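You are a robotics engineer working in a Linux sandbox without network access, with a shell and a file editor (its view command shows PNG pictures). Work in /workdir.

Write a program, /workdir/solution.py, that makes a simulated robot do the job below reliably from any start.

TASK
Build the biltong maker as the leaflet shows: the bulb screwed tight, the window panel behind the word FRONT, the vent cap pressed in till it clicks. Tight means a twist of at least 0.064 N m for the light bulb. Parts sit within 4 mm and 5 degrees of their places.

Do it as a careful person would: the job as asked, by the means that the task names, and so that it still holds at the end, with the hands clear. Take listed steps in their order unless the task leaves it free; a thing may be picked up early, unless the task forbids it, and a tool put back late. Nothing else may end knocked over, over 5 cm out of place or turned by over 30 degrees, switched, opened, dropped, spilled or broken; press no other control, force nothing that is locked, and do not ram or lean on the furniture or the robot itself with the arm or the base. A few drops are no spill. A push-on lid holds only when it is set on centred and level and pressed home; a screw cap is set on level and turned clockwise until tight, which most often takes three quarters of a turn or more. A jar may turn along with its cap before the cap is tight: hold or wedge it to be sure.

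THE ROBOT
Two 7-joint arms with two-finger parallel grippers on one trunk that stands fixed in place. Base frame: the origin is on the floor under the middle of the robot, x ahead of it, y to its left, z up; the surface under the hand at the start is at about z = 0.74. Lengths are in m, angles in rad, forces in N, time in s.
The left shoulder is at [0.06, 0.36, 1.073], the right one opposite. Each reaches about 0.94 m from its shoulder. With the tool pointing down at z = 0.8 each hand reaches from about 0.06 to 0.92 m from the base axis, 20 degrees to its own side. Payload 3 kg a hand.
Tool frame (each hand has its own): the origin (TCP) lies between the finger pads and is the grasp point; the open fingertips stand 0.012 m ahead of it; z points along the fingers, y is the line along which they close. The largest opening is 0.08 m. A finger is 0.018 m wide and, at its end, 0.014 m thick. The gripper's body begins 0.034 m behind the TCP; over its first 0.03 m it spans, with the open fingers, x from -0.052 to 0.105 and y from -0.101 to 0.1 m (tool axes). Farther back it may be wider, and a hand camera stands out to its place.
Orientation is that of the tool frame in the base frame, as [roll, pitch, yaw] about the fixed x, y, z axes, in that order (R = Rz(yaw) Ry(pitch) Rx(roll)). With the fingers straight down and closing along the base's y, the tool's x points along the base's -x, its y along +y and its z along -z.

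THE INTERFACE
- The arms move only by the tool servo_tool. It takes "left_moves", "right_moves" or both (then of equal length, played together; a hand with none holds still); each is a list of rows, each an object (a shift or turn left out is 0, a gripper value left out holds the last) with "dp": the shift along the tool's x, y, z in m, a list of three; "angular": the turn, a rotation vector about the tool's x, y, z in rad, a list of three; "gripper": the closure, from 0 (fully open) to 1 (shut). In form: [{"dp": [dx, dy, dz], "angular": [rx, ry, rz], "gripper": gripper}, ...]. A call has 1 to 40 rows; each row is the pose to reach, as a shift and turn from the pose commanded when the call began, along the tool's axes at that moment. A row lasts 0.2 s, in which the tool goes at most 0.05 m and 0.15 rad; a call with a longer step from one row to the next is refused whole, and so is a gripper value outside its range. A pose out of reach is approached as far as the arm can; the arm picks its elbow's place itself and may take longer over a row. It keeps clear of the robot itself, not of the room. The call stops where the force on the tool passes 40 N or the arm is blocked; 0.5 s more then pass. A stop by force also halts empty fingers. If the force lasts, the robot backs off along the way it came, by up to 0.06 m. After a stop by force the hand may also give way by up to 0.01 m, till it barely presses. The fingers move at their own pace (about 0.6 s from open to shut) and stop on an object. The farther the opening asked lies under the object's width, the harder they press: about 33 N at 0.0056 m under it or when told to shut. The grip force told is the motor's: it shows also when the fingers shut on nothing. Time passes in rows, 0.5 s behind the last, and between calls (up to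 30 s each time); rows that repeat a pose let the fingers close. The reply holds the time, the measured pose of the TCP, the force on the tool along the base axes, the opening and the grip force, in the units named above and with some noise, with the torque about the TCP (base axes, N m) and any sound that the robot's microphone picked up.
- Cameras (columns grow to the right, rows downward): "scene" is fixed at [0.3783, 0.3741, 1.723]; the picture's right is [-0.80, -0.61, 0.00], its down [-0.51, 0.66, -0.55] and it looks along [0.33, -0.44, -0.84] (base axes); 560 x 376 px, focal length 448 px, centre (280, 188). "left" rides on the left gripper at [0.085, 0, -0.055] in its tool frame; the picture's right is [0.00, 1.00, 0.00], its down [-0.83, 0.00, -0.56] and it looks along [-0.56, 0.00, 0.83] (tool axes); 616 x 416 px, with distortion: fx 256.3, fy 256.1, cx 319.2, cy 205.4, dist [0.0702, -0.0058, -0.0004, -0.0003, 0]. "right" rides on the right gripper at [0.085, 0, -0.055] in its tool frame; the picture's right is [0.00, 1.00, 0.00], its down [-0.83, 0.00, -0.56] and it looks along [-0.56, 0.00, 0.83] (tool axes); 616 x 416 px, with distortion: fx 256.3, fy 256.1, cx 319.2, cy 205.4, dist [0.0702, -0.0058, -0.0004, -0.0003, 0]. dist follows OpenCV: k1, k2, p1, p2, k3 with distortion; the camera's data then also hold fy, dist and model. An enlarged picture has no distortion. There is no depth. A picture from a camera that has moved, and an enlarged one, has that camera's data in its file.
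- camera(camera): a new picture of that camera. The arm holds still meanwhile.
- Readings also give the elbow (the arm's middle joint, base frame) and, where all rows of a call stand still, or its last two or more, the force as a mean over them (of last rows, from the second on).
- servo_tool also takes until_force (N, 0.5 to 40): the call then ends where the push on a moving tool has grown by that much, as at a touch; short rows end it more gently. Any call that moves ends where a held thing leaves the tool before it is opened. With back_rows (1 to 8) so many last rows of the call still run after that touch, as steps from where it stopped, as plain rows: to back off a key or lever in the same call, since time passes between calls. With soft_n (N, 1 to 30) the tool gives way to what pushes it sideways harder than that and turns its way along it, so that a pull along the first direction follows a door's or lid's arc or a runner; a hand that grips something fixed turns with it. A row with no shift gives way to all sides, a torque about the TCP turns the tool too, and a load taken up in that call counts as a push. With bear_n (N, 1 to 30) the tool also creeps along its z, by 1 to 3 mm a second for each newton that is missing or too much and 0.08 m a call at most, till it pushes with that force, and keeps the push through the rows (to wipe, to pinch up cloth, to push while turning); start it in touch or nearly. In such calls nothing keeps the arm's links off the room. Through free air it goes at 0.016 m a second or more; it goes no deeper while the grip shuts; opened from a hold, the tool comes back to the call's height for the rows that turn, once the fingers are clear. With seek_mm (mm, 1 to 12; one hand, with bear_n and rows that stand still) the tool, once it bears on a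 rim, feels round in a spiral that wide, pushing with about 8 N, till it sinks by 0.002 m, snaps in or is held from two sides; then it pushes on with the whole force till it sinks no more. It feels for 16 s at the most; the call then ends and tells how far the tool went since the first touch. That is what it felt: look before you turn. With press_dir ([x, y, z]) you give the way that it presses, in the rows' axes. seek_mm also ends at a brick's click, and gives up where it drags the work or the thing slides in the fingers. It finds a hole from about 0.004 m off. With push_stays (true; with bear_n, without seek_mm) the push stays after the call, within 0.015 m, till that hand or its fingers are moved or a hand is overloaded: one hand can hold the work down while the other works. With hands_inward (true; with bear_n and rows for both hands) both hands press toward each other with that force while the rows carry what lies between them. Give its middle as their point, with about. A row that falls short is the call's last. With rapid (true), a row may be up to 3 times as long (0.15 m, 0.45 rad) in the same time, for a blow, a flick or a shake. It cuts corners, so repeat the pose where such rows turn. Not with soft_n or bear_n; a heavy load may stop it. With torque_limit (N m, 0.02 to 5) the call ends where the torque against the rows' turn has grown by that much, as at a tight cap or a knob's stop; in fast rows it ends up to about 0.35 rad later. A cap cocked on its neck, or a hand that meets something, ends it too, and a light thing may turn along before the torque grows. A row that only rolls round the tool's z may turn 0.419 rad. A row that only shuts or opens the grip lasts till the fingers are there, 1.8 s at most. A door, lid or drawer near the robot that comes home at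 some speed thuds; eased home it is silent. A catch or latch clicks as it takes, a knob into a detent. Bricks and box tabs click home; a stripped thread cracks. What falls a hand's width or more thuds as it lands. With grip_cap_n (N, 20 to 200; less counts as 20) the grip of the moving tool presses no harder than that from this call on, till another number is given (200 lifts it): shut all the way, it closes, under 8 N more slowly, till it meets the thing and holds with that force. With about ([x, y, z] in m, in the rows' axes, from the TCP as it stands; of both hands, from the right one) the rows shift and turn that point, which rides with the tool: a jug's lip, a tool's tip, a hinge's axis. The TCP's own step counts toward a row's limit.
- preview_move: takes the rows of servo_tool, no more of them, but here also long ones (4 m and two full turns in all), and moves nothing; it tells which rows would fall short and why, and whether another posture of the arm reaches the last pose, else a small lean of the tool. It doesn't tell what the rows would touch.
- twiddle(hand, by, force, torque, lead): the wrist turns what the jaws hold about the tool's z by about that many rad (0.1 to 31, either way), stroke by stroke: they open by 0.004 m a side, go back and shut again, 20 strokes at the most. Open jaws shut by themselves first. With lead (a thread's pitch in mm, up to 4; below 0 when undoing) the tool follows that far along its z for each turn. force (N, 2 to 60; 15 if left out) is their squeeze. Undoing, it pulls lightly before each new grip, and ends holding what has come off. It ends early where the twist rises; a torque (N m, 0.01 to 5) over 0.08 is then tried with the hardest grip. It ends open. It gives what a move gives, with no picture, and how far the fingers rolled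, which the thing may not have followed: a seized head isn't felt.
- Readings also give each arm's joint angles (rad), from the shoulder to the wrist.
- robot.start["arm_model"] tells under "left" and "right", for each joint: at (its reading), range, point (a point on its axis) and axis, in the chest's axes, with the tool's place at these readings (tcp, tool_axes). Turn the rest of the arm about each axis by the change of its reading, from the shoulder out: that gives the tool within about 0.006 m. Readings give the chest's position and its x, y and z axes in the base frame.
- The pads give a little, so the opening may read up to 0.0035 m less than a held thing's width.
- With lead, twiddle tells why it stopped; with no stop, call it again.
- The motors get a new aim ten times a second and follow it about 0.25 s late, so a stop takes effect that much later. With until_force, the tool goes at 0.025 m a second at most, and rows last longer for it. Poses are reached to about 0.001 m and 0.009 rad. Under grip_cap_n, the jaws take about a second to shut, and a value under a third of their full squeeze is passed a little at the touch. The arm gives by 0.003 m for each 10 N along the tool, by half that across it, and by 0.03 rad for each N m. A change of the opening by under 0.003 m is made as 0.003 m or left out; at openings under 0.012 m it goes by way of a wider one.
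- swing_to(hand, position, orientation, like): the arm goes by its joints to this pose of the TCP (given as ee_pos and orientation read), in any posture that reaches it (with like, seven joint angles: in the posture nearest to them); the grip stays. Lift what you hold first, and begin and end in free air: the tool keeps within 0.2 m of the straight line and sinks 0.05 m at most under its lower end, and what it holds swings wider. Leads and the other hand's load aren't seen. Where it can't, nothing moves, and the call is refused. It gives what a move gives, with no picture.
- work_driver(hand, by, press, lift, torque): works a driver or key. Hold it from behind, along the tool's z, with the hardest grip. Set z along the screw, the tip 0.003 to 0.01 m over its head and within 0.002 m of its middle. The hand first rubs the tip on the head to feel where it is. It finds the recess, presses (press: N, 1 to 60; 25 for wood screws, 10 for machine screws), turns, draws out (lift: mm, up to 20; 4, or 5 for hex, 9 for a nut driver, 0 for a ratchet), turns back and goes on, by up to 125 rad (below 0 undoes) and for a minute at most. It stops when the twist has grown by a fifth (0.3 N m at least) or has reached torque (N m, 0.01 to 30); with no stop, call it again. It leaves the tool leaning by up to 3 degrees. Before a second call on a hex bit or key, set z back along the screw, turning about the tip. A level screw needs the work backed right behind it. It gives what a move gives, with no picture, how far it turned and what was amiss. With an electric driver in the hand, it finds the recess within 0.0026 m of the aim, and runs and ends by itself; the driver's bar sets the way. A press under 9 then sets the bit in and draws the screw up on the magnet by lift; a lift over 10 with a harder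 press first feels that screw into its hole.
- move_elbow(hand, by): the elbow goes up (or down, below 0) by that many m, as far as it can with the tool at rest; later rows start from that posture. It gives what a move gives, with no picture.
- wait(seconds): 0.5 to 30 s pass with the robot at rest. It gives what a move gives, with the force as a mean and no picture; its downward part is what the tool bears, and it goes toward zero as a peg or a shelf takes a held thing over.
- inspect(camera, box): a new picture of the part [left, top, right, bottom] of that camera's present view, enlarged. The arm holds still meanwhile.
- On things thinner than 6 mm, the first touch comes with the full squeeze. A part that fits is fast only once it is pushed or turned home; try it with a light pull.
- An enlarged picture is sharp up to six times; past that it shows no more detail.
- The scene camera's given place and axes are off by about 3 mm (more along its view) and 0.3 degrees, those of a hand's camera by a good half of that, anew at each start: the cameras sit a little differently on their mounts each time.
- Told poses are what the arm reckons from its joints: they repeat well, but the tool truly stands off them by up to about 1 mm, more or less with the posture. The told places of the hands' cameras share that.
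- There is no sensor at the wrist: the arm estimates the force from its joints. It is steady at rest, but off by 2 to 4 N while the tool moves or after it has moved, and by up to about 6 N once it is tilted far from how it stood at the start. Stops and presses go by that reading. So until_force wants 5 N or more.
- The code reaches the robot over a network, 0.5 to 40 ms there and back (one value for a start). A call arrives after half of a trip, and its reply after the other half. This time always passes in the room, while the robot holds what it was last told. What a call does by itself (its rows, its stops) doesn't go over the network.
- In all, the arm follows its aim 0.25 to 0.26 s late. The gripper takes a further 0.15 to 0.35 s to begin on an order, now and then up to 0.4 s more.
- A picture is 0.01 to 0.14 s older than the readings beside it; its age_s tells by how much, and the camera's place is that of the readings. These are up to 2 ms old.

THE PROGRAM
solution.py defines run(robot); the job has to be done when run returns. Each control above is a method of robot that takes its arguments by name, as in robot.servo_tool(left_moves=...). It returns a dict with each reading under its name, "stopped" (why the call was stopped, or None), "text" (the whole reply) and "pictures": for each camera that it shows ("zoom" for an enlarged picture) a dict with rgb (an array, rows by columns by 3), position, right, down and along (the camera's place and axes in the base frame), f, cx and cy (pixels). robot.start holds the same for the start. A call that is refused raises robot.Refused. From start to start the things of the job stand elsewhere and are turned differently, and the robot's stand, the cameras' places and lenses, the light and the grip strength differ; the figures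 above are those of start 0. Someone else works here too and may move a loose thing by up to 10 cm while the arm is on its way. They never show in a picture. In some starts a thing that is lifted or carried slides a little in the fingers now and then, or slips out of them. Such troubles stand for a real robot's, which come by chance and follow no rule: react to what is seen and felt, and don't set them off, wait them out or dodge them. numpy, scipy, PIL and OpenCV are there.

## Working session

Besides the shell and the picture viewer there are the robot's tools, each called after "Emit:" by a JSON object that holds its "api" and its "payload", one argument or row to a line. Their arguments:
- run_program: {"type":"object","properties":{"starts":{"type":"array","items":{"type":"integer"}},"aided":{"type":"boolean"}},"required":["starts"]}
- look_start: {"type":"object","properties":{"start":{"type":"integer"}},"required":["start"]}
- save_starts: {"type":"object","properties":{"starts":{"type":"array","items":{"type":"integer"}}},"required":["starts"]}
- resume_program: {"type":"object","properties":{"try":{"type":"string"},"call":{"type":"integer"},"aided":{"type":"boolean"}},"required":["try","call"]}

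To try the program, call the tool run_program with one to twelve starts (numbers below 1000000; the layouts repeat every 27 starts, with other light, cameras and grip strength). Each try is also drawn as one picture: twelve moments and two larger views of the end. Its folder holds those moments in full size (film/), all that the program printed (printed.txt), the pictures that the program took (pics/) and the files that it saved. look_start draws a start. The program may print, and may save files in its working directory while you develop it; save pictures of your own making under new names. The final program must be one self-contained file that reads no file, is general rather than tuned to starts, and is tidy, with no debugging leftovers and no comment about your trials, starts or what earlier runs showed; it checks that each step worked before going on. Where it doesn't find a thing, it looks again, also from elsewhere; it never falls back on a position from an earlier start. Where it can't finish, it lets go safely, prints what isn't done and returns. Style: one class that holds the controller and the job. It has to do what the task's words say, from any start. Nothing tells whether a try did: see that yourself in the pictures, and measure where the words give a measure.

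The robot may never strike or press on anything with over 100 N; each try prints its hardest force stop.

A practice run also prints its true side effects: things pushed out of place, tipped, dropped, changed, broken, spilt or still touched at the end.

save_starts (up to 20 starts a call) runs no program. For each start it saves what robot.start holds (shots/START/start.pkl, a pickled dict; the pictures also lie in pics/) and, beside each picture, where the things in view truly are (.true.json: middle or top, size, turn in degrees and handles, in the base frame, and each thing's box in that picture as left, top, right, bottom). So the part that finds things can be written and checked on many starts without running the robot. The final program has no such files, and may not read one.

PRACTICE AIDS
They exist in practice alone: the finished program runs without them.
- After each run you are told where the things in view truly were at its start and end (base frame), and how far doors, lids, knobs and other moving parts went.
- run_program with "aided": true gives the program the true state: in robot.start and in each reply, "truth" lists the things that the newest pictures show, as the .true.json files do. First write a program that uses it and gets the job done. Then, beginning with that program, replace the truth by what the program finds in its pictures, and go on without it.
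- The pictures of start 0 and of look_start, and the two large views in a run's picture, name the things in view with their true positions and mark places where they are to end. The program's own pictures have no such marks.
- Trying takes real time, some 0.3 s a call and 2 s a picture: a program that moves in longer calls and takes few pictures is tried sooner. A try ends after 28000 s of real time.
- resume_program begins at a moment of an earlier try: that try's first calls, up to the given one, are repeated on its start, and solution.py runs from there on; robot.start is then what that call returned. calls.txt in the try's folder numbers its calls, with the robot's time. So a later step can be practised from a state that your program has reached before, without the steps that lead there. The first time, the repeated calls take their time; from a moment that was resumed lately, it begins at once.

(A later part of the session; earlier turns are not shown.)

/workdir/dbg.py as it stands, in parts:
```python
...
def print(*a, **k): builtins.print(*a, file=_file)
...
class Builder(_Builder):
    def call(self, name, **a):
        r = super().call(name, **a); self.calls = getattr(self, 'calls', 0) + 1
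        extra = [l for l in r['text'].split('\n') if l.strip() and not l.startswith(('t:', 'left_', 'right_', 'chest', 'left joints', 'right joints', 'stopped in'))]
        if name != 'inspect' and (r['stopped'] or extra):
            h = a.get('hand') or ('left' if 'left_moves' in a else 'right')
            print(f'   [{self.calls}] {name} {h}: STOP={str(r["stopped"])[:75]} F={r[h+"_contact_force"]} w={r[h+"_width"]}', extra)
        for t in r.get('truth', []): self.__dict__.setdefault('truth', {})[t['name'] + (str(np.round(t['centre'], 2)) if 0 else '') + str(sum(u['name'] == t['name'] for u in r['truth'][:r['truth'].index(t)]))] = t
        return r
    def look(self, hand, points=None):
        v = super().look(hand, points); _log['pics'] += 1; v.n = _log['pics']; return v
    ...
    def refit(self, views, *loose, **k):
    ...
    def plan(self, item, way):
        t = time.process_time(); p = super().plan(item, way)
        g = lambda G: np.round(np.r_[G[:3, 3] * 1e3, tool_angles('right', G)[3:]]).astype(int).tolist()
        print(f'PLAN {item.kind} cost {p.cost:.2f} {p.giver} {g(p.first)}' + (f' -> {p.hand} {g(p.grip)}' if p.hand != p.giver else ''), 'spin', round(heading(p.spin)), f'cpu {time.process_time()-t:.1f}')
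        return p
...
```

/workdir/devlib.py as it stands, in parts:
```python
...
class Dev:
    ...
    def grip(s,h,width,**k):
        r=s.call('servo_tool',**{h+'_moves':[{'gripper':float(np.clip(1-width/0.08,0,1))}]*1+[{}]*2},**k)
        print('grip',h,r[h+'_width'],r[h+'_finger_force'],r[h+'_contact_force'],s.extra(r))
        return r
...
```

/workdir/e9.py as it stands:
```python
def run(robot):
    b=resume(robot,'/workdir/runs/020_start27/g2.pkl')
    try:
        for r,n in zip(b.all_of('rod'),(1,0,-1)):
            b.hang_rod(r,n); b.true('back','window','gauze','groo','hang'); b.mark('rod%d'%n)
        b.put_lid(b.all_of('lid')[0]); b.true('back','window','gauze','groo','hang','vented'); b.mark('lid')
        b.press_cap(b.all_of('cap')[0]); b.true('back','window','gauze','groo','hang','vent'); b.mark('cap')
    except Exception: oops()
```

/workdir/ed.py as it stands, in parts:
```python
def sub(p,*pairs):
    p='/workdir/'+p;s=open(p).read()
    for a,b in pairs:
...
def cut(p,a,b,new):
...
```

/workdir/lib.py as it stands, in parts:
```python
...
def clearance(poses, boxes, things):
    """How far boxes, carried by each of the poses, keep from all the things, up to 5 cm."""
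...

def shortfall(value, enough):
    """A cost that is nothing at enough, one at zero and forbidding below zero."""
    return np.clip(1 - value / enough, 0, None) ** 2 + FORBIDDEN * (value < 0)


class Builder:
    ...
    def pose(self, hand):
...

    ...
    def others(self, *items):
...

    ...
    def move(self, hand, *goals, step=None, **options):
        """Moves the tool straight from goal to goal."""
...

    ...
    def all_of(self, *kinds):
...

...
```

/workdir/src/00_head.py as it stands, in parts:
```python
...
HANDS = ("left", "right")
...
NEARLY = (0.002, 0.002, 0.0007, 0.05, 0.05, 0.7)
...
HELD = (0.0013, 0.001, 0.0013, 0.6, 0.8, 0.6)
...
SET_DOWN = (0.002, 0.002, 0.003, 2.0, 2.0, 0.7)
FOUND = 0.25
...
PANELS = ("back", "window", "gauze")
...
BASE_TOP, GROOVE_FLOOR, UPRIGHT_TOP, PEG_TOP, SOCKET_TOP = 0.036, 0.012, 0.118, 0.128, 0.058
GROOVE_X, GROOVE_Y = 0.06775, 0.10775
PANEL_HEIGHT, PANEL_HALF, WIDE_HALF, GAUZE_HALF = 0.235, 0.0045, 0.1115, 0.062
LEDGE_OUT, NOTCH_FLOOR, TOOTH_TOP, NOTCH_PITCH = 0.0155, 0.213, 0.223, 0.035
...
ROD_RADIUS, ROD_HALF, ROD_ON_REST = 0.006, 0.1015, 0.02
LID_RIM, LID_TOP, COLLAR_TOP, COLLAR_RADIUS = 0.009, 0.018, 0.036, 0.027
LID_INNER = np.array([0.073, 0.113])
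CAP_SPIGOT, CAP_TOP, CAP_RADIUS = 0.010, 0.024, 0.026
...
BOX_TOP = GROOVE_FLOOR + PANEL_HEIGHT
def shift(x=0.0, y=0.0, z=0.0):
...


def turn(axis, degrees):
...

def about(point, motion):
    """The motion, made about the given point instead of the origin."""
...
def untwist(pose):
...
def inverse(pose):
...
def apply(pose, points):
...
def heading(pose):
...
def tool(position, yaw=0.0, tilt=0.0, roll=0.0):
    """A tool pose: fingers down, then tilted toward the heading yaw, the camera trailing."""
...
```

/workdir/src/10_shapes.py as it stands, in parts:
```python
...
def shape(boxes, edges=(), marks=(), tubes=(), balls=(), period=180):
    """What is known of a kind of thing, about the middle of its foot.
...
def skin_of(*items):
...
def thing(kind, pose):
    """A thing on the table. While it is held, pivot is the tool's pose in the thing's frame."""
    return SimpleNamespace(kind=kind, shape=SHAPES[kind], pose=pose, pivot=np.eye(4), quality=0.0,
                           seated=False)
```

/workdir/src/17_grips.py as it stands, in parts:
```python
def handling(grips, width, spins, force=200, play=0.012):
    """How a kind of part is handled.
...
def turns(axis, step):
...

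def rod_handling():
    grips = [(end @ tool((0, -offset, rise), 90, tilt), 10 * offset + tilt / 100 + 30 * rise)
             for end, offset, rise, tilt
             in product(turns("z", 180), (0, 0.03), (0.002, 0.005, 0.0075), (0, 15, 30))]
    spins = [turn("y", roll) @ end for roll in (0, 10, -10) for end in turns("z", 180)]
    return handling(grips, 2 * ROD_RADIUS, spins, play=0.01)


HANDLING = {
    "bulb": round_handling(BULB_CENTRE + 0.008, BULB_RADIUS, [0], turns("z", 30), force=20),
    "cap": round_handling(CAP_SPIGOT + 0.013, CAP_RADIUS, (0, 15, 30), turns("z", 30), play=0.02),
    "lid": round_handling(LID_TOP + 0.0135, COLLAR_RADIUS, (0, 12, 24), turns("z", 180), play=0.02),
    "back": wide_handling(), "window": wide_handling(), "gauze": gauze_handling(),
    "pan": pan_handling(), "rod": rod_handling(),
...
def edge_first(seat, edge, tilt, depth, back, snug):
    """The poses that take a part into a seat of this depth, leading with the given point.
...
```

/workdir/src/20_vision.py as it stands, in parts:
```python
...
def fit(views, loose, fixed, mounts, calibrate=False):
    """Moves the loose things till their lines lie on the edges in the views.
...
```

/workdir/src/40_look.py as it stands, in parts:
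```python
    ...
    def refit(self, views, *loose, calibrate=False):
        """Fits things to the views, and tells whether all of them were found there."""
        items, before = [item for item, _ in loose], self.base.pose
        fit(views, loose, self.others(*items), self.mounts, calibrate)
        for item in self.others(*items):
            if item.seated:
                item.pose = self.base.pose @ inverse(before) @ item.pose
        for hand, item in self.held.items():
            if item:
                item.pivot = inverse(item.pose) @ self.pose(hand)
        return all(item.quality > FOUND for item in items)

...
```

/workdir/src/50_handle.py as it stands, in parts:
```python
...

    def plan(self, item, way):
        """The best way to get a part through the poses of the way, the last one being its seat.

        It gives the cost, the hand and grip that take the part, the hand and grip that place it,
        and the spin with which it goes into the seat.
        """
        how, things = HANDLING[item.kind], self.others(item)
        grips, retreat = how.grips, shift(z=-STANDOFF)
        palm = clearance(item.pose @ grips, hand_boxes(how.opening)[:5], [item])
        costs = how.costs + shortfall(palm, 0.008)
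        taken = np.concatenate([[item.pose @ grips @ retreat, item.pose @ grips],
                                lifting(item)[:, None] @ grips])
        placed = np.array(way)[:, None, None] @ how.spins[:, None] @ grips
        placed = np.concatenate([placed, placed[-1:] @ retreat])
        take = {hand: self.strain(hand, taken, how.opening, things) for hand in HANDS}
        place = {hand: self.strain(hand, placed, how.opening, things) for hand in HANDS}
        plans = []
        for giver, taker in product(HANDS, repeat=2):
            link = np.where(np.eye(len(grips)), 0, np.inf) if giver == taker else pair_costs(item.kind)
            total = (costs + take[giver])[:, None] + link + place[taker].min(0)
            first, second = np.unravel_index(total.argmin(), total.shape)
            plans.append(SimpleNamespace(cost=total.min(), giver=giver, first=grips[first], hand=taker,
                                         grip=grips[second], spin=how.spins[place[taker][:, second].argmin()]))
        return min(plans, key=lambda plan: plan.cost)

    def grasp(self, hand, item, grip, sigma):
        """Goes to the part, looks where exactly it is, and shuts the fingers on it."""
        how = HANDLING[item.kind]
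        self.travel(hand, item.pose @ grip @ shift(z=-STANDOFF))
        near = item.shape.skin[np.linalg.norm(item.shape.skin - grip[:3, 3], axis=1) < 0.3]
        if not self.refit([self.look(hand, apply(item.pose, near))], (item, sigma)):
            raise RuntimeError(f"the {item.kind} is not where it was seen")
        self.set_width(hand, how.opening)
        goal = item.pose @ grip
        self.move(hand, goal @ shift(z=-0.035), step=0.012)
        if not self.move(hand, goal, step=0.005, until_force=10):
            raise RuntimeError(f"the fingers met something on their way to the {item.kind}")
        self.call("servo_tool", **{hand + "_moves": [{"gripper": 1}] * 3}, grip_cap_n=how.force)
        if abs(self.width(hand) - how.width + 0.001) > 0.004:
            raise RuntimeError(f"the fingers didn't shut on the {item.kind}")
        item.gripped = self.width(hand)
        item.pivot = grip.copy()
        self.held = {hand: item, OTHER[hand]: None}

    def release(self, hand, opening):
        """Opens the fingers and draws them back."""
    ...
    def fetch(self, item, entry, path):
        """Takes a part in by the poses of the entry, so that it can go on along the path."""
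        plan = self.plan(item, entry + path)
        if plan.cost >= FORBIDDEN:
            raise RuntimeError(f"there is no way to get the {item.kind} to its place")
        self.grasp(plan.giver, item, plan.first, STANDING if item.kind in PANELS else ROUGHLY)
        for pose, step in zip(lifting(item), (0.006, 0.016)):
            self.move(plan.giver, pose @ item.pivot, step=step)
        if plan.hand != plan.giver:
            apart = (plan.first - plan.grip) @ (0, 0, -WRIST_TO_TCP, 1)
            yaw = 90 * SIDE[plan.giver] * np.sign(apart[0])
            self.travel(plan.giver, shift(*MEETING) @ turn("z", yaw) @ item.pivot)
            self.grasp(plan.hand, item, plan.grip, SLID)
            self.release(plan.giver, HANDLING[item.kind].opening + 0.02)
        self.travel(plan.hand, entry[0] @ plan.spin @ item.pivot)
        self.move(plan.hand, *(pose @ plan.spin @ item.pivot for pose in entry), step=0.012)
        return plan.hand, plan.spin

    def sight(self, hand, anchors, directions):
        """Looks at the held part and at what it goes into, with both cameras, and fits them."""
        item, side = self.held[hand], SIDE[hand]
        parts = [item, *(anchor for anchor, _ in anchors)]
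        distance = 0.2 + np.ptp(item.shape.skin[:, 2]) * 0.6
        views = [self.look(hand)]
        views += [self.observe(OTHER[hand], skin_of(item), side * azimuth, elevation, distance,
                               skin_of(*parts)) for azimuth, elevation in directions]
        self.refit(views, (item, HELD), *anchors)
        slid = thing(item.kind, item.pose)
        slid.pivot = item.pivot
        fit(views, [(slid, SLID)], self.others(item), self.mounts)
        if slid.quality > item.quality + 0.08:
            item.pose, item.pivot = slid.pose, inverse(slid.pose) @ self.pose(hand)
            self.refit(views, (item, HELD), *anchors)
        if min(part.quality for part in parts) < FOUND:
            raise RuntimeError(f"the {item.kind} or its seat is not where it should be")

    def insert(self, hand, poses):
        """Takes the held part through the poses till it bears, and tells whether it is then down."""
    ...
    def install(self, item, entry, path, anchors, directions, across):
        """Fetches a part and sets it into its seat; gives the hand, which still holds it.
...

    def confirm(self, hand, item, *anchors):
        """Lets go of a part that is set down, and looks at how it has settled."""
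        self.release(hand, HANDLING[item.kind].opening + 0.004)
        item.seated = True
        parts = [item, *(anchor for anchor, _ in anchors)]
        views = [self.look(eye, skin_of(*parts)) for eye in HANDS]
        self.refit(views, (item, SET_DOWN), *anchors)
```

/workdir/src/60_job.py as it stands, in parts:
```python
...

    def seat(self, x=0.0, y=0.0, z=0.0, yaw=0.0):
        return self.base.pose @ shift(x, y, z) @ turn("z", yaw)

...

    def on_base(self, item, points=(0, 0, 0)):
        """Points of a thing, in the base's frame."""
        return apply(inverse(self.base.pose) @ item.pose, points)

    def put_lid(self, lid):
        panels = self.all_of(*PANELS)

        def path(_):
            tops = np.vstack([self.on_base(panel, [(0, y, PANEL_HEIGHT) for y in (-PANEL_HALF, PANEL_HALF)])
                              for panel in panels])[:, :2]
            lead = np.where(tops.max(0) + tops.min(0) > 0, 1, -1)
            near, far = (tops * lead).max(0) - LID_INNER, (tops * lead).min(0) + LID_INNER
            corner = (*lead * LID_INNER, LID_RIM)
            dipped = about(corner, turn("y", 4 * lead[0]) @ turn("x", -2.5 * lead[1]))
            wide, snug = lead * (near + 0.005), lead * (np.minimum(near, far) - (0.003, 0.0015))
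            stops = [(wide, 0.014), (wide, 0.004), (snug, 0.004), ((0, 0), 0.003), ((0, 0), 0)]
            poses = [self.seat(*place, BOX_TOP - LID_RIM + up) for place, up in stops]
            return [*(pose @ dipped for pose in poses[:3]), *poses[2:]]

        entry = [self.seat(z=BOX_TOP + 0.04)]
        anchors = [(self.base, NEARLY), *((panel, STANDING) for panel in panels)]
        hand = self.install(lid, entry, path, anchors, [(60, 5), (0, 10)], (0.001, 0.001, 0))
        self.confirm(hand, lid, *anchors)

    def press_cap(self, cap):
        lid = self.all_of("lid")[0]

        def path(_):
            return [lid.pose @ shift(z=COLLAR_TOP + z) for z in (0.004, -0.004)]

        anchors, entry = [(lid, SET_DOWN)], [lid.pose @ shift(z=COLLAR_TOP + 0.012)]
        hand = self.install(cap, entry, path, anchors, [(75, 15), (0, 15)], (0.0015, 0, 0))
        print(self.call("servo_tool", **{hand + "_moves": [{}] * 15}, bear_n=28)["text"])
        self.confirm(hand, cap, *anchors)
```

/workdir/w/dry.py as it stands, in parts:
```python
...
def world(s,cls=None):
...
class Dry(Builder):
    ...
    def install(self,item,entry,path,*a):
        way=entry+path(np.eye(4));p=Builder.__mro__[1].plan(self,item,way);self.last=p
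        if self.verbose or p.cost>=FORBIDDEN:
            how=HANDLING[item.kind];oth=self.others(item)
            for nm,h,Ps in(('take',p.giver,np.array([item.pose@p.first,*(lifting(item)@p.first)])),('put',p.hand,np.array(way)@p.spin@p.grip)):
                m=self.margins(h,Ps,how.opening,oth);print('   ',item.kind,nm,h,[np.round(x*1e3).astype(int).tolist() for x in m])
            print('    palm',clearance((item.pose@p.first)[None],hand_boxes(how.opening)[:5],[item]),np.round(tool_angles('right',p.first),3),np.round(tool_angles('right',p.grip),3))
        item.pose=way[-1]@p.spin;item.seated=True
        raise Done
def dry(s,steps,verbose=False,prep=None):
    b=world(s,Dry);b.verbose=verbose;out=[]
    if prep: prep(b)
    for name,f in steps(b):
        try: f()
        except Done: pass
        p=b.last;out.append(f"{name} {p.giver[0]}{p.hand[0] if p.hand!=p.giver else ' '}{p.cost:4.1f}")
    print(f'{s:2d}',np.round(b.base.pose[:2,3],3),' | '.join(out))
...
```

```bash
cd /workdir && cat runs/021_start27/log.txt | cut -c1-200; cat w/refit.py off.py
```

```text
PLAN rod cost 0.35 right [0, 0, 8, 90, 0, 0] spin 0 cpu 0.7
  [171] t=474 travel right [ 0.49 -0.1   0.84 83.11 -0.    0.  ]
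  [172] fit1 rod [ 0.4879 -0.1051  0.7602] ypr [-6.99 -0.    0.  ] q 0.64 moved [-1.2 -0.4 -0. ]mm [-0.  -0.  -0.1]deg
  [178] t=489 travel right [  0.73  -0.12   1.03  90.29 -10.02   0.01]
  [181] t=494 travel left [  0.48  -0.05   1.08 -15.     0.    53.  ]
  [182] fit2 rod [ 0.729  -0.1194  1.0221] ypr [  0.35 -10.1    0.08] q 0.59 moved [-0.3  1.1 -0.2]mm [-0.02  0.02  0.09]deg
  [182] fit2 base [ 0.6947 -0.1204  0.7401] ypr [ 0.26 -0.02  0.01] q 0.28 moved [ 0.  -0.2 -0. ]mm [ 0.    0.   -0.03]deg
  [182] fit2 gauze [ 0.6899 -0.012   0.7514] ypr [-179.81    0.12   -0.41] q 0.50 moved [ 2.5 -0.2 -0.4]mm [-0.2   0.   -0.04]deg
  [182] fit2 gauze [ 0.6955 -0.2286  0.7529] ypr [ 0.33 -0.12 -1.32] q 0.35 moved [ 0.2  0.1 -0.1]mm [-1.01  0.01  0.02]deg
   [184] servo_tool right: STOP=stopped in row 31 (right hand): the force on the tool changed by as much as F=[-0.1, 1.1, 2.0] w=0.0106 []
  [184] insert -> False [ 0.8 -0.   5. ]mm [-0.04 -0.22  0.01]deg
  [187] t=508 travel left [  0.48  -0.05   1.08 -15.     0.    53.  ]
  [188] fit3 rod [ 0.729  -0.1192  1.0217] ypr [ 0.61 -9.99  1.37] q 0.51 moved [ 0.1  0.8 -0.2]mm [ 1.89 -0.01 -0.2 ]deg
  [188] fit3 base [ 0.6947 -0.1199  0.7401] ypr [ 0.31 -0.02  0.01] q 0.42 moved [0.  0.5 0. ]mm [-0.   -0.    0.05]deg
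  [188] fit3 gauze [ 0.6897 -0.012   0.7513] ypr [-179.84    0.12   -0.15] q 0.59 moved [ 0.2  0.  -0. ]mm [ 0.26  0.   -0.03]deg
  [188] fit3 gauze [ 0.6911 -0.2288  0.752 ] ypr [ 0.33 -0.14 -0.31] q 0.29 moved [-4.4 -0.2 -0.9]mm [ 1.01 -0.01  0.  ]deg
   [190] servo_tool right: STOP=stopped in row 33 (right hand): the force on the tool changed by as much as F=[0.8, 1.0, 2.0] w=0.0106 []
  [190] insert -> True [ 0.5 -0.1  1.9]mm [ 0.31 -0.16 -0.37]deg
  [194] fit4 rod [ 0.7282 -0.1195  0.9683] ypr [  0.37 -10.17   0.56] q 0.50 moved [ 1.4  0.5 -4.7]mm [ 0.25 -0.    0.38]deg
  [194] fit4 base [ 0.6947 -0.1199  0.7401] ypr [ 0.31 -0.02  0.01] q 0.42 moved [-0.  0.  0.]mm [-0. -0.  0.]deg
  [194] fit4 gauze [ 0.6921 -0.0116  0.7517] ypr [-179.92    0.1    -0.29] q 0.48 moved [-2.5 -0.4  0.3]mm [-0.14 -0.02 -0.08]deg
  [194] fit4 gauze [ 0.6933 -0.2288  0.7517] ypr [ 0.32 -0.12 -0.33] q 0.35 moved [ 2.3  0.  -0.3]mm [-0.02  0.01 -0.01]deg
    TRUE back panel [0.762, -0.119, 0.869] yaw -90.0 tilt 0
    TRUE window panel [0.627, -0.12, 0.869] yaw -90.0 tilt 0
    TRUE gauze panel [0.693, -0.018, 0.869] yaw -180.0 tilt 0
    TRUE gauze panel [0.694, -0.222, 0.869] yaw 0.0 tilt 0
    TRUE hanging rod [0.729, -0.12, 0.971] yaw -90.0 tilt 9
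    TRUE hanging rod [0.523, -0.107, 0.76] yaw -97.0 tilt 7
    TRUE hanging rod [0.558, -0.112, 0.76] yaw -97.0 tilt 7
    TRUE grooved base [0.694, -0.12, 0.804] yaw -90.0 tilt 0
==== rod1 call 194 t=520
PLAN rod cost 114.57 right [0, -30, 8, 90, 0, 30] spin 0 cpu 0.6
Traceback (most recent call last):
  File "solution.py", line 1457, in run
    b.hang_rod(r,n); b.true('back','window','gauze','groo','hang'); b.mark('rod%d'%n)
    ~~~~~~~~~~^^^^^
  File "solution.py", line 1327, in hang_rod
    hand = self.install(rod, entry, path, anchors, [(0, 30)], (0.001, 0, 0))
  File "solution.py", line 1231, in install
    hand, spin = self.fetch(item, entry, path(np.eye(4)))
                 ~~~~~~~~~~^^^^^^^^^^^^^^^^^^^^^^^^^^^^^^
  File "solution.py", line 1184, in fetch
    raise RuntimeError(f"there is no way to get the {item.kind} to its place")
RuntimeError: there is no way to get the rod to its place

"load a logged fit: views, loose, fixed, mounts"
import sys,pickle,glob,json
sys.path.insert(0,'/workdir')
from off import *
import viz
from PIL import Image
def pics(run): return sorted(glob.glob(run+'/pics/*zoom.png'))
def load_fit(run,n):
    d=pickle.load(open(f'{run}/fits/{n:03d}.pkl','rb'));P=pics(run);V=[]
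    J=[json.load(open(p[:-3]+'json')) for p in P]
    for v in d['views']:
        told=v['tool']@v['lens']
        k=min(range(len(P)),key=lambda k:np.linalg.norm(np.array(J[k]['position'])-told[:3,3])+abs(J[k]['f']-v['focal'])+abs(J[k]['cx']-.5-v['centre'][0])+1e-7*abs(k-v.get('n',0)))
        rgb=np.array(Image.open(P[k]).convert('RGB'))
        w=SimpleNamespace(**v);w.colour=np.log(cv2.GaussianBlur(rgb.astype(np.float32),(0,0),0.6)+8);w.hands=[fat(h) for h in v['hands']];w.rgb=rgb
        V.append(w)
    return V,[(fat(i),s) for i,s in d['loose']],[fat(o) for o in d['fixed']],d['mounts']
def draw(V,items,others=(),out='/workdir/w/a.png',cols=3,scale=1):
    ims=[]
    for v in V:
        im=overlay(v,items,others);ims.append(cv2.resize(im,None,fx=scale,fy=scale,interpolation=cv2.INTER_AREA))
    viz.sheet(out,ims,cols)
"offline helpers: a Builder on a kinematic fake robot"
import sys,pickle,os,glob
sys.path.insert(0,'/workdir')
src=open('/workdir/lib.py').read()+open('/workdir/dbg.py').read().replace("open('log.txt', 'w', buffering=1)","sys.stdout")
exec(compile(src,'sol','exec'),globals())
class Fake:
    Refused=ValueError
    def __init__(s,start):
        s.start=dict(start);s.now=dict(start);s.now['text']='';s.now['stopped']=None;s.paths=[]
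    def T(s,h): return shift(*s.now[h+'_ee_pos'])@turn('xyz',np.degrees(s.now[h+'_orientation']))
    def put(s,h,T):
        s.now[h+'_ee_pos']=T[:3,3].tolist();s.now[h+'_orientation']=Rotation.from_matrix(T[:3,:3]).as_euler('xyz').tolist()
    def servo_tool(s,left_moves=None,right_moves=None,**k):
        for h,rows in(('left',left_moves),('right',right_moves)):
            if not rows: continue
            assert len(rows)<=40
            A=s.T(h);prev=np.eye(4)
            for r in rows:
                D=twist(np.r_[r.get('dp',[0,0,0]),r.get('angular',[0,0,0])]);e=untwist(inverse(prev)@D);prev=D
                assert np.linalg.norm(e[:3])<=0.05 and np.linalg.norm(e[3:])<=0.15,e
                if 'gripper' in r: s.now[h+'_width']=0.08*(1-r['gripper'])
            s.put(h,A@D);s.now['t']+=0.2*len(rows)+0.5
        return dict(s.now)
def offline(path):
    d=pickle.load(open(path,'rb'));st=dict(d['start']);st['pictures']=pickle.load(open('/workdir/shots/0/start.pkl','rb'))['pictures']
    b=Builder(Fake(st));b.load(path);return b
def last(s): return sorted(glob.glob(f'/workdir/runs/*_start{s}'))[-1]
```

```bash
cd /workdir/w && cat > lay2.py <<'EOF'
from dry import *
for s in range(27):
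    b=world(s);B=inverse(b.base.pose)
    f=lambda t:'(%4.0f %4.0f %3.0f)'%(*( (B@t.pose)[:2,3]*1e3),heading(B@t.pose))
    print('%2d'%s,np.round(b.base.pose[:2,3],3),'rest',f(b.all_of('rest')[0]),'rods',*[f(r)+('L' if r.pose[2,3]<.75 else ' ') for r in sorted(b.all_of('rod'),key=lambda r:r.pose[0,3])],'pan',f(b.all_of('pan')[0]),'lid',f(b.all_of('lid')[0]),'cap',f(b.all_of('cap')[0])[:10],'bulb',f(b.all_of('bulb')[0])[:10],'hold',f(b.all_of('holder')[0]))
EOF
python3 lay2.py
```

```text
 0 [ 0.695 -0.12 ] rest (-172   13  -7) rods (-206   17  -7)  (-172   13  -7)  (-137    8  -7)  pan (-159 -348   7) lid (  13 -308   3) cap (-144 -185 bulb (-101  214 hold (  94  308  -7)
 1 [0.745 0.03 ] rest (-175    9  -8) rods (-209   13  -8)  (-174    9  -8)  (-140    4  -8)  pan (-163 -307  -8) lid (  34 -316  -1) cap (-180 -150 bulb (-179  211 hold (  17  251  -2)
 2 [ 0.695 -0.12 ] rest (-155   16   4) rods (-189   14   4)  (-154   16   4)  (-119   19   4)  pan (-161 -315  -5) lid (  23 -330 -10) cap (-143 -155 bulb (-203  162 hold (   6  318 -16)
 3 [ 0.695 -0.12 ] rest (-178    6   1) rods (-213    5   1)  (-178    6   1)  (-143    6   1)  pan (-154 -300  -9) lid (  72 -370  -7) cap (-192 -147 bulb (-215  204 hold ( -23  337  19)
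 4 [ 0.695 -0.07 ] rest (-181   -6  -4) rods (-215   -3  -4)  (-181   -6  -4)  (-105   57   1)L pan (-177 -302   6) lid (  27 -290 -13) cap (-202 -153 bulb (-170  162 hold ( -59  335  15)
 5 [ 0.695 -0.12 ] rest (-163   16   0) rods (-229  -30  -2)L (-197   15   0)  (-127   16   0)  pan (-175 -310   5) lid (  17 -286  -2) cap (-140 -154 bulb (-202  168 hold ( -15  300   2)
 6 [0.795 0.03 ] rest (-164   14  -1) rods (-198   15  -1)  (-163   14  -1)  (-128   13  -1)  pan (-101 -346 -16) lid (  98 -324  -8) cap (-146 -155 bulb (-183  231 hold (  22  327  16)
 7 [ 0.795 -0.07 ] rest (-160   -3  -2) rods (-217   40  -7)L (-159   -3  -2)  (-124   -5  -2)  pan (-160 -311   1) lid (  47 -412 -90) cap (-202 -160 bulb (-171  145 hold (  24  313  -6)
 8 [ 0.695 -0.02 ] rest (-151   -1  -1) rods (-231   19  -3)L (-186    0  -1)  (-116   -1  -1)  pan (-125 -296  -4) lid (  57 -285  -8) cap (-205 -150 bulb (-173  178 hold (  75  275  18)
 9 [ 0.795 -0.07 ] rest (-156   18  -3) rods (-233    6  -8)L (-155   18  -3)  (-120   17  -3)  pan (-129 -329  12) lid (  58 -373  -1) cap (-141 -130 bulb (-193  206 hold (   1  317   9)
10 [ 0.795 -0.12 ] rest (-165    0   0) rods (-222 -144  -1)L (-164    0   0)  (-129    0   0)  pan (-130 -309  -3) lid (  55 -288   3) cap (-132 -158 bulb (-210  156 hold ( -41  330  -6)
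11 [0.795 0.03 ] rest (-168    0   0) rods (-208    0  12)  (-174    7  12)  (-140   14  12)  pan (-160 -317  -5) lid (  73 -280  -9) cap (-171 -160 bulb (-201  220 hold (  17  336  18)
12 [ 0.745 -0.02 ] rest (-168    0   0) rods (-235  -45   5)L (-164    0   0)  (-129    0   0)  pan (-150 -306  -2) lid (  22 -305  -8) cap (-169 -147 bulb (-197  200 hold (  54  331  23)
13 [ 0.745 -0.07 ] rest (-162   13  -9) rods (-196   18  -9)  (-161   13  -9)  (-126    8  -9)  pan (-165 -307  -5) lid (  56 -315 -27) cap (-160 -153 bulb (-194  217 hold (  69  277 -12)
14 [ 0.695 -0.02 ] rest (-165    0   0) rods (-199    0   0)  (-164    0   0)  (-109   32   1)L pan (-132 -314   4) lid (  36 -332   0) cap (-170 -155 bulb (-161  199 hold (  74  327 -23)
15 [ 0.795 -0.12 ] rest (-167    5   1) rods (-201    4   1)  (-166    5   1)  (-131    5   1)  pan (-152 -320   6) lid (  19 -299   0) cap (-175 -153 bulb (-178  179 hold (  24  296  25)
16 [ 0.745 -0.02 ] rest (-175    4  -1) rods (-210    5  -1)  (-175    4  -1)  (-140    4  -1)  pan (-152 -345  11) lid (  53 -280 -12) cap (-146 -141 bulb (-204  159 hold (   7  332 -16)
17 [0.695 0.03 ] rest (-169    4  10) rods (-202   -2  10)  (-168    4  10)  (-133   10  10)  pan (-151 -338   0) lid (  33 -329  -9) cap (-142 -166 bulb (-192  173 hold (   9  285 -17)
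18 [ 0.745 -0.07 ] rest (-170   13   3) rods (-205   11   3)  (-170   13   3)  (-135   15   3)  pan (-156 -337   6) lid (  56 -297 -24) cap (-162 -165 bulb (-209  167 hold ( -46  334  11)
19 [ 0.695 -0.02 ] rest (-178    4  -2) rods (-212    5  -2)  (-177    4  -2)  (-142    3  -2)  pan (-174 -307  -5) lid (  47 -333  -1) cap (-196 -153 bulb (-161  165 hold ( -47  330 -10)
20 [ 0.695 -0.02 ] rest (-170    4   9) rods (-204   -1   9)  (-170    4   9)  (-135   10   9)  pan (-139 -344  11) lid (  58 -276   6) cap (-111 -178 bulb (-150  251 hold (  51  329  -5)
21 [ 0.745 -0.02 ] rest (-169   18   3) rods (-242 -162   0)L (-204   16   3)  (-134   19   3)  pan (-154 -301  10) lid (  31 -337   7) cap (-131 -146 bulb (-174  231 hold (  59  292   7)
22 [0.695 0.03 ] rest (-168    0   0) rods (-199    1   6)  (-164    4   6)  (-129    8   6)  pan (-157 -381   7) lid (  49 -273 -89) cap (-188 -174 bulb (-146  162 hold (  25  318  -8)
23 [ 0.745 -0.02 ] rest (-179   14   3) rods (-213   12   3)  (-178   14   3)  (-143   16   3)  pan (-154 -340  16) lid (  45 -420  10) cap ( -90 -174 bulb (-193  213 hold (  11  259  -8)
24 [ 0.695 -0.12 ] rest (-168    0   0) rods (-214  -20   5)  (-179  -16   5)  (-144  -13   5)  pan (-129 -428   4) lid (  31 -269   0) cap (-164 -240 bulb (-173  208 hold (  42  250  -3)
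25 [ 0.745 -0.02 ] rest (-165    3   1) rods (-199    2   1)  (-164    3   1)  (-129    4   1)  pan (-160 -316   3) lid (  43 -324 -26) cap (-172 -148 bulb (-205  148 hold ( -12  274  10)
26 [ 0.745 -0.12 ] rest (-181   11   1) rods (-215   10   1)  (-180   11   1)  (-145   12   1)  pan (-138 -344  70) lid (  79 -327   1) cap (-113 -209 bulb (-156  227 hold (  83  255  -7)
```

```bash
cd /workdir && python3 - <<'EOF'
from ed import *
cut('src/17_grips.py','def rod_handling','HANDLING = {','''def rod_handling():
    """A rod is round, so the hand may lean to either side of it, and differently in its seat."""
    grips = [(end @ turn("y", roll) @ tool((0, -offset, rise), 90, tilt),
              6 * offset + tilt / 100 + abs(roll) / 100 + 30 * rise)
             for end, roll, offset, rise, tilt
             in product(turns("z", 180), (0, 15, -15), (0, 0.03, 0.06, 0.09), (0.004, 0.0075), (0, 30))]
    spins = [turn("y", roll) @ end for roll in (0, 15, -15) for end in turns("z", 180)]
    return handling(grips, 2 * ROD_RADIUS, spins, play=0.008)


''')
sub('src/00_head.py',("HELD = ","LEANING = (0.0004, 0.0004, 0.0004, 1.2, 0.02, 0.05)\nHELD = "))
sub('src/10_shapes.py',('''    """A thing on the table. While it is held, pivot is the tool's pose in the thing's frame."""''',
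'''    """A thing on the table.

    While it is held, pivot is the tool's pose in the thing's frame. Once it is built in, seat is
    its proper pose in the base's frame.
    """'''),("seated=False","seat=None"))
cut('src/40_look.py','        items, before = [item for item, _ in loose]','        for hand, item in self.held.items():','''        items, before = [item for item, _ in loose], self.base.pose
        fit(views, loose, self.others(*items), self.mounts, calibrate)
        for item in self.things:
            if item.seat is not None:
                carried = before if any(item is other for other in self.others(*items)) else self.base.pose
                item.pose = self.base.pose @ item.seat @ turn("x", lean_of(item, carried))
''')
open('/workdir/src/20_vision.py','a').write('''

def lean_of(item, base_pose):
    """The angle by which a built-in panel leans; other parts don't lean."""
    top = apply(inverse(base_pose @ item.seat) @ item.pose, (0, 0, PANEL_HEIGHT))
    return -np.degrees(top[1] / PANEL_HEIGHT) if item.kind in PANELS else 0.0
''')
sub('src/50_handle.py',("        if min(part.quality for part in parts) < FOUND:","        if min(item.quality, max(anchor.quality for anchor, _ in anchors)) < FOUND:"))
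cut('src/50_handle.py','    def confirm(',None,'''    def confirm(self, hand, item, seat, anchors):
        """Lets go of a part that is set down, and checks that it has settled in its seat."""
        self.release(hand, HANDLING[item.kind].opening + 0.004)
        parts = [item, *(anchor for anchor, _ in anchors)]
        views = [self.look(eye, skin_of(*parts)) for eye in HANDS]
        self.refit(views, (item, SET_DOWN), *anchors)
        found = inverse(self.base.pose) @ item.pose
        seat = min(seat @ HANDLING[item.kind].spins, key=lambda pose: np.abs(pose - found).sum())
        print("CONFIRM", item.kind, np.round(untwist(inverse(seat) @ found) * np.r_[1e3, 1e3, 1e3, 57, 57, 57], 1))
        item.seat = seat
''')
cut('src/60_job.py','    def seat(',None,'''    def on_base(self, item, points=(0, 0, 0)):
        """Points of a thing, in the base's frame."""
        return apply(inverse(self.base.pose) @ item.pose, points)

    def anchors(self, *kinds):
        """The base and the panels of these kinds that stand in it, with how far they may be off."""
        panels = [(panel, LEANING) for panel in self.all_of(*kinds) if panel.seat is not None]
        return [(self.base, NEARLY), *panels]

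    def screw_bulb(self, bulb):
        def over(height):
            return self.base.pose @ shift(z=SOCKET_TOP + height)

        def path(_):
            return [over(0.004), over(-0.01)]

        hand = self.install(bulb, [over(0.09), over(0.012)], path, self.anchors(),
                            [(25, 25), (-25, 35)], (0.002, 0, 0))
        self.held[hand], bulb.pivot = None, np.eye(4)
        for _ in range(4):
            if self.call("twiddle", hand=hand, by=25, torque=0.18, lead=2.8)["stopped"]:
                break
        bulb.seat = shift(z=SOCKET_TOP - 0.019)
        bulb.pose = self.base.pose @ bulb.seat
        self.release(hand, 0.06)

    def lay_pan(self, pan):
        seat = shift(z=UPRIGHT_TOP)

        def path(grip):
            place, edge = self.base.pose @ seat, (0.05 * np.sign(grip[0, 3]), 0, 0)
            return [*edge_first(place, edge, 7, PEG_TOP - UPRIGHT_TOP, 0.004, 0.0013), place]

        entry = [self.base.pose @ shift(z=PEG_TOP + 0.025)]
        hand = self.install(pan, entry, path, self.anchors(), [(30, 25), (90, 35)], (0.0015, 0, 0))
        self.confirm(hand, pan, seat, self.anchors())

    def stand_wide(self, panel):
        end = 1 if panel.kind == "back" else -1
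        lean = 15 * (end * self.base.pose[0, 0] > 0)
        seat = wide_seat(end)

        def place(out=0.0, up=0.0, inward=0.0):
            return self.base.pose @ seat @ shift(0, out, up) @ turn("x", inward)

        def path(grip):
            edge = (WIDE_HALF * np.sign(grip[0, 3]), 0, 0)
            return [*edge_first(place(), edge, 2, BASE_TOP - GROOVE_FLOOR, 0.003, 0.001),
                    place(0, 0.005), place(0.0016, 0.003, 0.5), place(0.0016, 0, 0.5)]

        entry = [place(0.025, 0.145, lean), place(0.012, 0.085, lean / 2), place(0.004, 0.042)]
        hand = self.install(panel, entry, path, self.anchors(), [(45, 25), (90, 30)], (0, 0.001, 0))
        self.move(hand, shift(*place()[:3, 1] * 0.002) @ self.pose(hand), step=0.002)
        self.confirm(hand, panel, seat, self.anchors())

    def stand_gauze(self, panel, end):
        seat = gauze_seat(end)

        def place(along=0.0, out=0.0, up=0.0):
            return self.base.pose @ seat @ shift(along, -out, up)

        def path(grip):
            lead, up = np.sign(grip[0, 3]), BASE_TOP - GROOVE_FLOOR + 0.005
            corner = (lead * GAUZE_HALF, PANEL_HALF, 0)
            stops = [(-0.003, 0.016, 6, 9), (-0.003, 0, 6, 9), (0.0015, 0, 6, 9), (0.0015, 0, 0, 9), (0, 0, 0, 0)]
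            poses = [place(lead * along, out, up) @ about(corner, turn("z", lead * yaw) @ turn("x", lean))
                     for along, out, yaw, lean in stops]
            return [*poses, *edge_first(place(), (lead * GAUZE_HALF, 0, 0), 0.3, up - 0.005, 0, 0)[1:2],
                    place(0, 0, 0.005), place(0, -0.0012, 0.003), place(0, -0.0012)]

        entry = [place(0, 0.045, 0.045) @ turn("x", 5)]
        anchors = self.anchors("back", "window")
        hand = self.install(panel, entry, path, anchors, [(60, 50), (0, 25)], (0, 0.001, 0))
        self.confirm(hand, panel, seat, anchors)

    def hanging_cost(self, rod, things):
        """What it would cost to hang this rod in the finished box, among these things."""
        seats = [("window", wide_seat(1)), ("window", wide_seat(-1)),
                 ("gauze", gauze_seat(1)), ("gauze", gauze_seat(-1))]
        panels = [thing(kind, self.base.pose @ seat) for kind, seat in seats]
        return self.plan(rod, [self.base.pose @ rod_seat(0)], things + panels).cost

    def hemmed_in(self):
        """The rods that the hand couldn't take once the panels stand, the farthest from them first."""
        rods = sorted(self.all_of("rod"), key=lambda rod: -np.linalg.norm(self.on_base(rod)))
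        return [rod for k, rod in enumerate(rods) if self.hanging_cost(rod, self.others(*rods[:k + 1])) > 2]

    def lay_aside(self, rod, free):
        """Lays a rod down on the free spot of the table, clear of the other things."""
        places = [free @ shift(x, 0, ROD_RADIUS) for x in (0, -0.045, 0.045, -0.09)]
        costs = [self.hanging_cost(thing("rod", place), self.others(rod))
                 + shortfall(clearance(place[None], rod.shape.boxes, self.others(rod))[0] - 0.01, 0.02)
                 for place in places]
        place = places[np.argmin(costs)]
        hand, spin = self.fetch(rod, [shift(z=0.03) @ place], [place])
        self.refit([self.look(hand)], (rod, HELD))
        self.insert(hand, [shift(z=0.01) @ place @ spin, shift(z=0.002) @ place @ spin])
        self.release(hand, HANDLING["rod"].opening + 0.004)
        rod.pose = place

    def hang_rod(self, rod, notch):
        seat = rod_seat(notch)

        def path(grip):
            faces = [self.on_base(panel, (0, PANEL_HALF, PANEL_HEIGHT))[1] for panel in self.all_of("gauze")]
            place, play = self.base.pose @ seat @ shift(y=np.mean(faces)), np.ptp(faces) / 2 - ROD_HALF
            edge = (0, ROD_HALF * (1 if grip[1, 2] > 0 else -1), 0)
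            poses = edge_first(place, edge, 6, PANEL_HEIGHT - NOTCH_FLOOR, 0.005 - play, 0.002 + abs(play))
            return [*poses, place @ shift(z=0.012), place]

        entry = [self.base.pose @ seat @ shift(z=0.05)]
        hand = self.install(rod, entry, path, self.anchors("gauze"), [(0, 30)], (0.001, 0, 0))
        self.confirm(hand, rod, seat, self.anchors("gauze"))

    def put_lid(self, lid):
        seat = shift(z=BOX_TOP - LID_RIM)

        def path(_):
            faces = [(0, y, PANEL_HEIGHT) for y in (-PANEL_HALF, PANEL_HALF)]
            tops = np.vstack([self.on_base(panel, faces) for panel in self.all_of(*PANELS)])[:, :2]
            lead = np.where(tops.max(0) + tops.min(0) > 0, 1, -1)
            near, far = (tops * lead).max(0) - LID_INNER, (tops * lead).min(0) + LID_INNER
            dipped = about((*lead * LID_INNER, LID_RIM), turn("y", 4 * lead[0]) @ turn("x", -2.5 * lead[1]))
            wide, snug = lead * (near + 0.005), lead * (np.minimum(near, far) - (0.003, 0.0015))
            stops = [(wide, 0.014), (wide, 0.004), (snug, 0.004), ((0, 0), 0.003), ((0, 0), 0)]
            poses = [self.base.pose @ seat @ shift(*place, up) for place, up in stops]
            return [*(pose @ dipped for pose in poses[:3]), *poses[2:]]

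        entry = [self.base.pose @ shift(z=BOX_TOP + 0.04)]
        hand = self.install(lid, entry, path, self.anchors(*PANELS), [(60, 5), (0, 10)], (0.001, 0.001, 0))
        self.confirm(hand, lid, seat, self.anchors(*PANELS))

    def press_cap(self, cap):
        lid = self.all_of("lid")[0]

        def path(_):
            return [lid.pose @ shift(z=COLLAR_TOP + z) for z in (0.004, -0.004)]

        anchors, entry = [(lid, SET_DOWN)], [lid.pose @ shift(z=COLLAR_TOP + 0.012)]
        lid.seat, seat = None, lid.seat @ shift(z=COLLAR_TOP - CAP_SPIGOT)
        hand = self.install(cap, entry, path, anchors, [(75, 15), (0, 15)], (0.0015, 0, 0))
        print(self.call("servo_tool", **{hand + "_moves": [{}] * 15}, bear_n=28)["text"])
        self.confirm(hand, cap, seat, anchors)
''')
sub('src/50_handle.py',("def plan(self, item, way):","def plan(self, item, way, things):"),("how, things = HANDLING[item.kind], self.others(item)","how = HANDLING[item.kind]"),("self.plan(item, entry + path)","self.plan(item, entry + path, self.others(item))"))
sub('src/17_grips.py',("def shortfall(",'''def wide_seat(end):
    """The seat of the back panel (1) or the window (-1) in the base's frame."""
    return shift(end * GROOVE_X, 0, GROOVE_FLOOR) @ turn("z", -90 * end)


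def gauze_seat(end):
    return shift(0, end * GROOVE_Y, GROOVE_FLOOR) @ turn("z", 90 + 90 * end)


def rod_seat(notch):
    return shift(notch * NOTCH_PITCH, 0, GROOVE_FLOOR + NOTCH_FLOOR + ROD_RADIUS)


def shortfall('''))
sub('dbg.py',("def plan(self, item, way):","def plan(self, item, way, things):"),("super().plan(item, way)","super().plan(item, way, things)"))
sub('w/dry.py',("plan(self,item,way)","plan(self,item,way,self.others(item))"),("item.seated=True","item.seat=inverse(self.base.pose)@item.pose"))
cut('w/dry.py','def dry(',None,'''def _fetch(self,item,entry,path):
    try: self.install(item,entry,lambda g:path)
    except Done: pass
    item.seat=None;raise Done
Dry.fetch=_fetch
Dry.plan=Builder.__mro__[1].plan
def dry(s,verbose=False,prep=None):
    b=world(s,Dry);b.verbose=verbose;out=[]
    if prep: prep(b)
    for name,f in steps(b):
        try: f()
        except Done: pass
        p=b.last;out.append(f"{name} {p.giver[0]}{p.hand[0] if p.hand!=p.giver else ' '}{p.cost:4.1f}")
    print(f'{s:2d}',np.round(b.base.pose[:2,3],3),'|'.join(out),flush=True)
def steps(b):
    A=lambda k,i=0:b.all_of(k)[i];free=A('pan').pose
    yield 'bulb',lambda:b.screw_bulb(A('bulb'))
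    yield 'pan',lambda:b.lay_pan(A('pan'))
    for r in b.hemmed_in(): yield 'as',lambda:b.lay_aside(r,free)
    yield from [('back',lambda:b.stand_wide(A('back'))),('win',lambda:b.stand_wide(A('window'))),
       ('gR',lambda:b.stand_gauze(A('gauze'),-1)),('gL',lambda:b.stand_gauze(A('gauze',1),1))]
    for r,n in zip(sorted(b.all_of('rod'),key=lambda r:-np.linalg.norm(b.on_base(r))),(1,0,-1)): yield 'r',lambda:b.hang_rod(r,n)
    yield 'lid',lambda:b.put_lid(A('lid'))
    yield 'cap',lambda:b.press_cap(A('cap'))
if __name__=='__main__':
    for s in map(int,sys.argv[1:]): dry(s,len(sys.argv)==2)
''')
EOF
./build.sh e9.py; cd w; (time python3 dry.py 0 1 2 3 4 5 8 12 13 14 > d1.txt) 2>&1 | grep real & python3 dry.py 16 17 18 19 20 21 22 23 24 25 26 > d2.txt; wait; cat d1.txt d2.txt | cut -c1-250
```

```text
real	0m0.697sTraceback (most recent call last):
  File "<stdin>", line 191, in <module>
  File "/workdir/ed.py", line 4, in sub
    assert a in s,(p,a)
           ^^^^^^
AssertionError: ('/workdir/src/17_grips.py', 'def shortfall(')
Traceback (most recent call last):
  File "/workdir/w/dry.py", line 52, in <module>
    for s in map(int,sys.argv[1:]): dry(s,steps,len(sys.argv)==2)
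                                    ~~~^^^^^^^^^^^^^^^^^^^^^^^^^^
  File "/workdir/w/dry.py", line 42, in dry
    try: f()
         ~^^
  File "/workdir/w/dry.py", line 48, in <lambda>
    L=[('bulb',lambda:b.screw_bulb(A('bulb'))),('pan',lambda:b.lay_pan(A('pan'))),('back',lambda:b.stand_wide(A('back'))),('win',lambda:b.stand_wide(A('window'))),
                      ~~~~~~~~~~~~^^^^^^^^^^^
  File "sol", line 1285, in screw_bulb
  File "/workdir/w/dry.py", line 30, in install
    way=entry+path(np.eye(4));p=Builder.__mro__[1].plan(self,item,way);self.last=p
                                ~~~~~~~~~~~~~~~~~~~~~~~^^^^^^^^^^^^^^^
TypeError: Builder.plan() missing 1 required positional argument: 'things'
```

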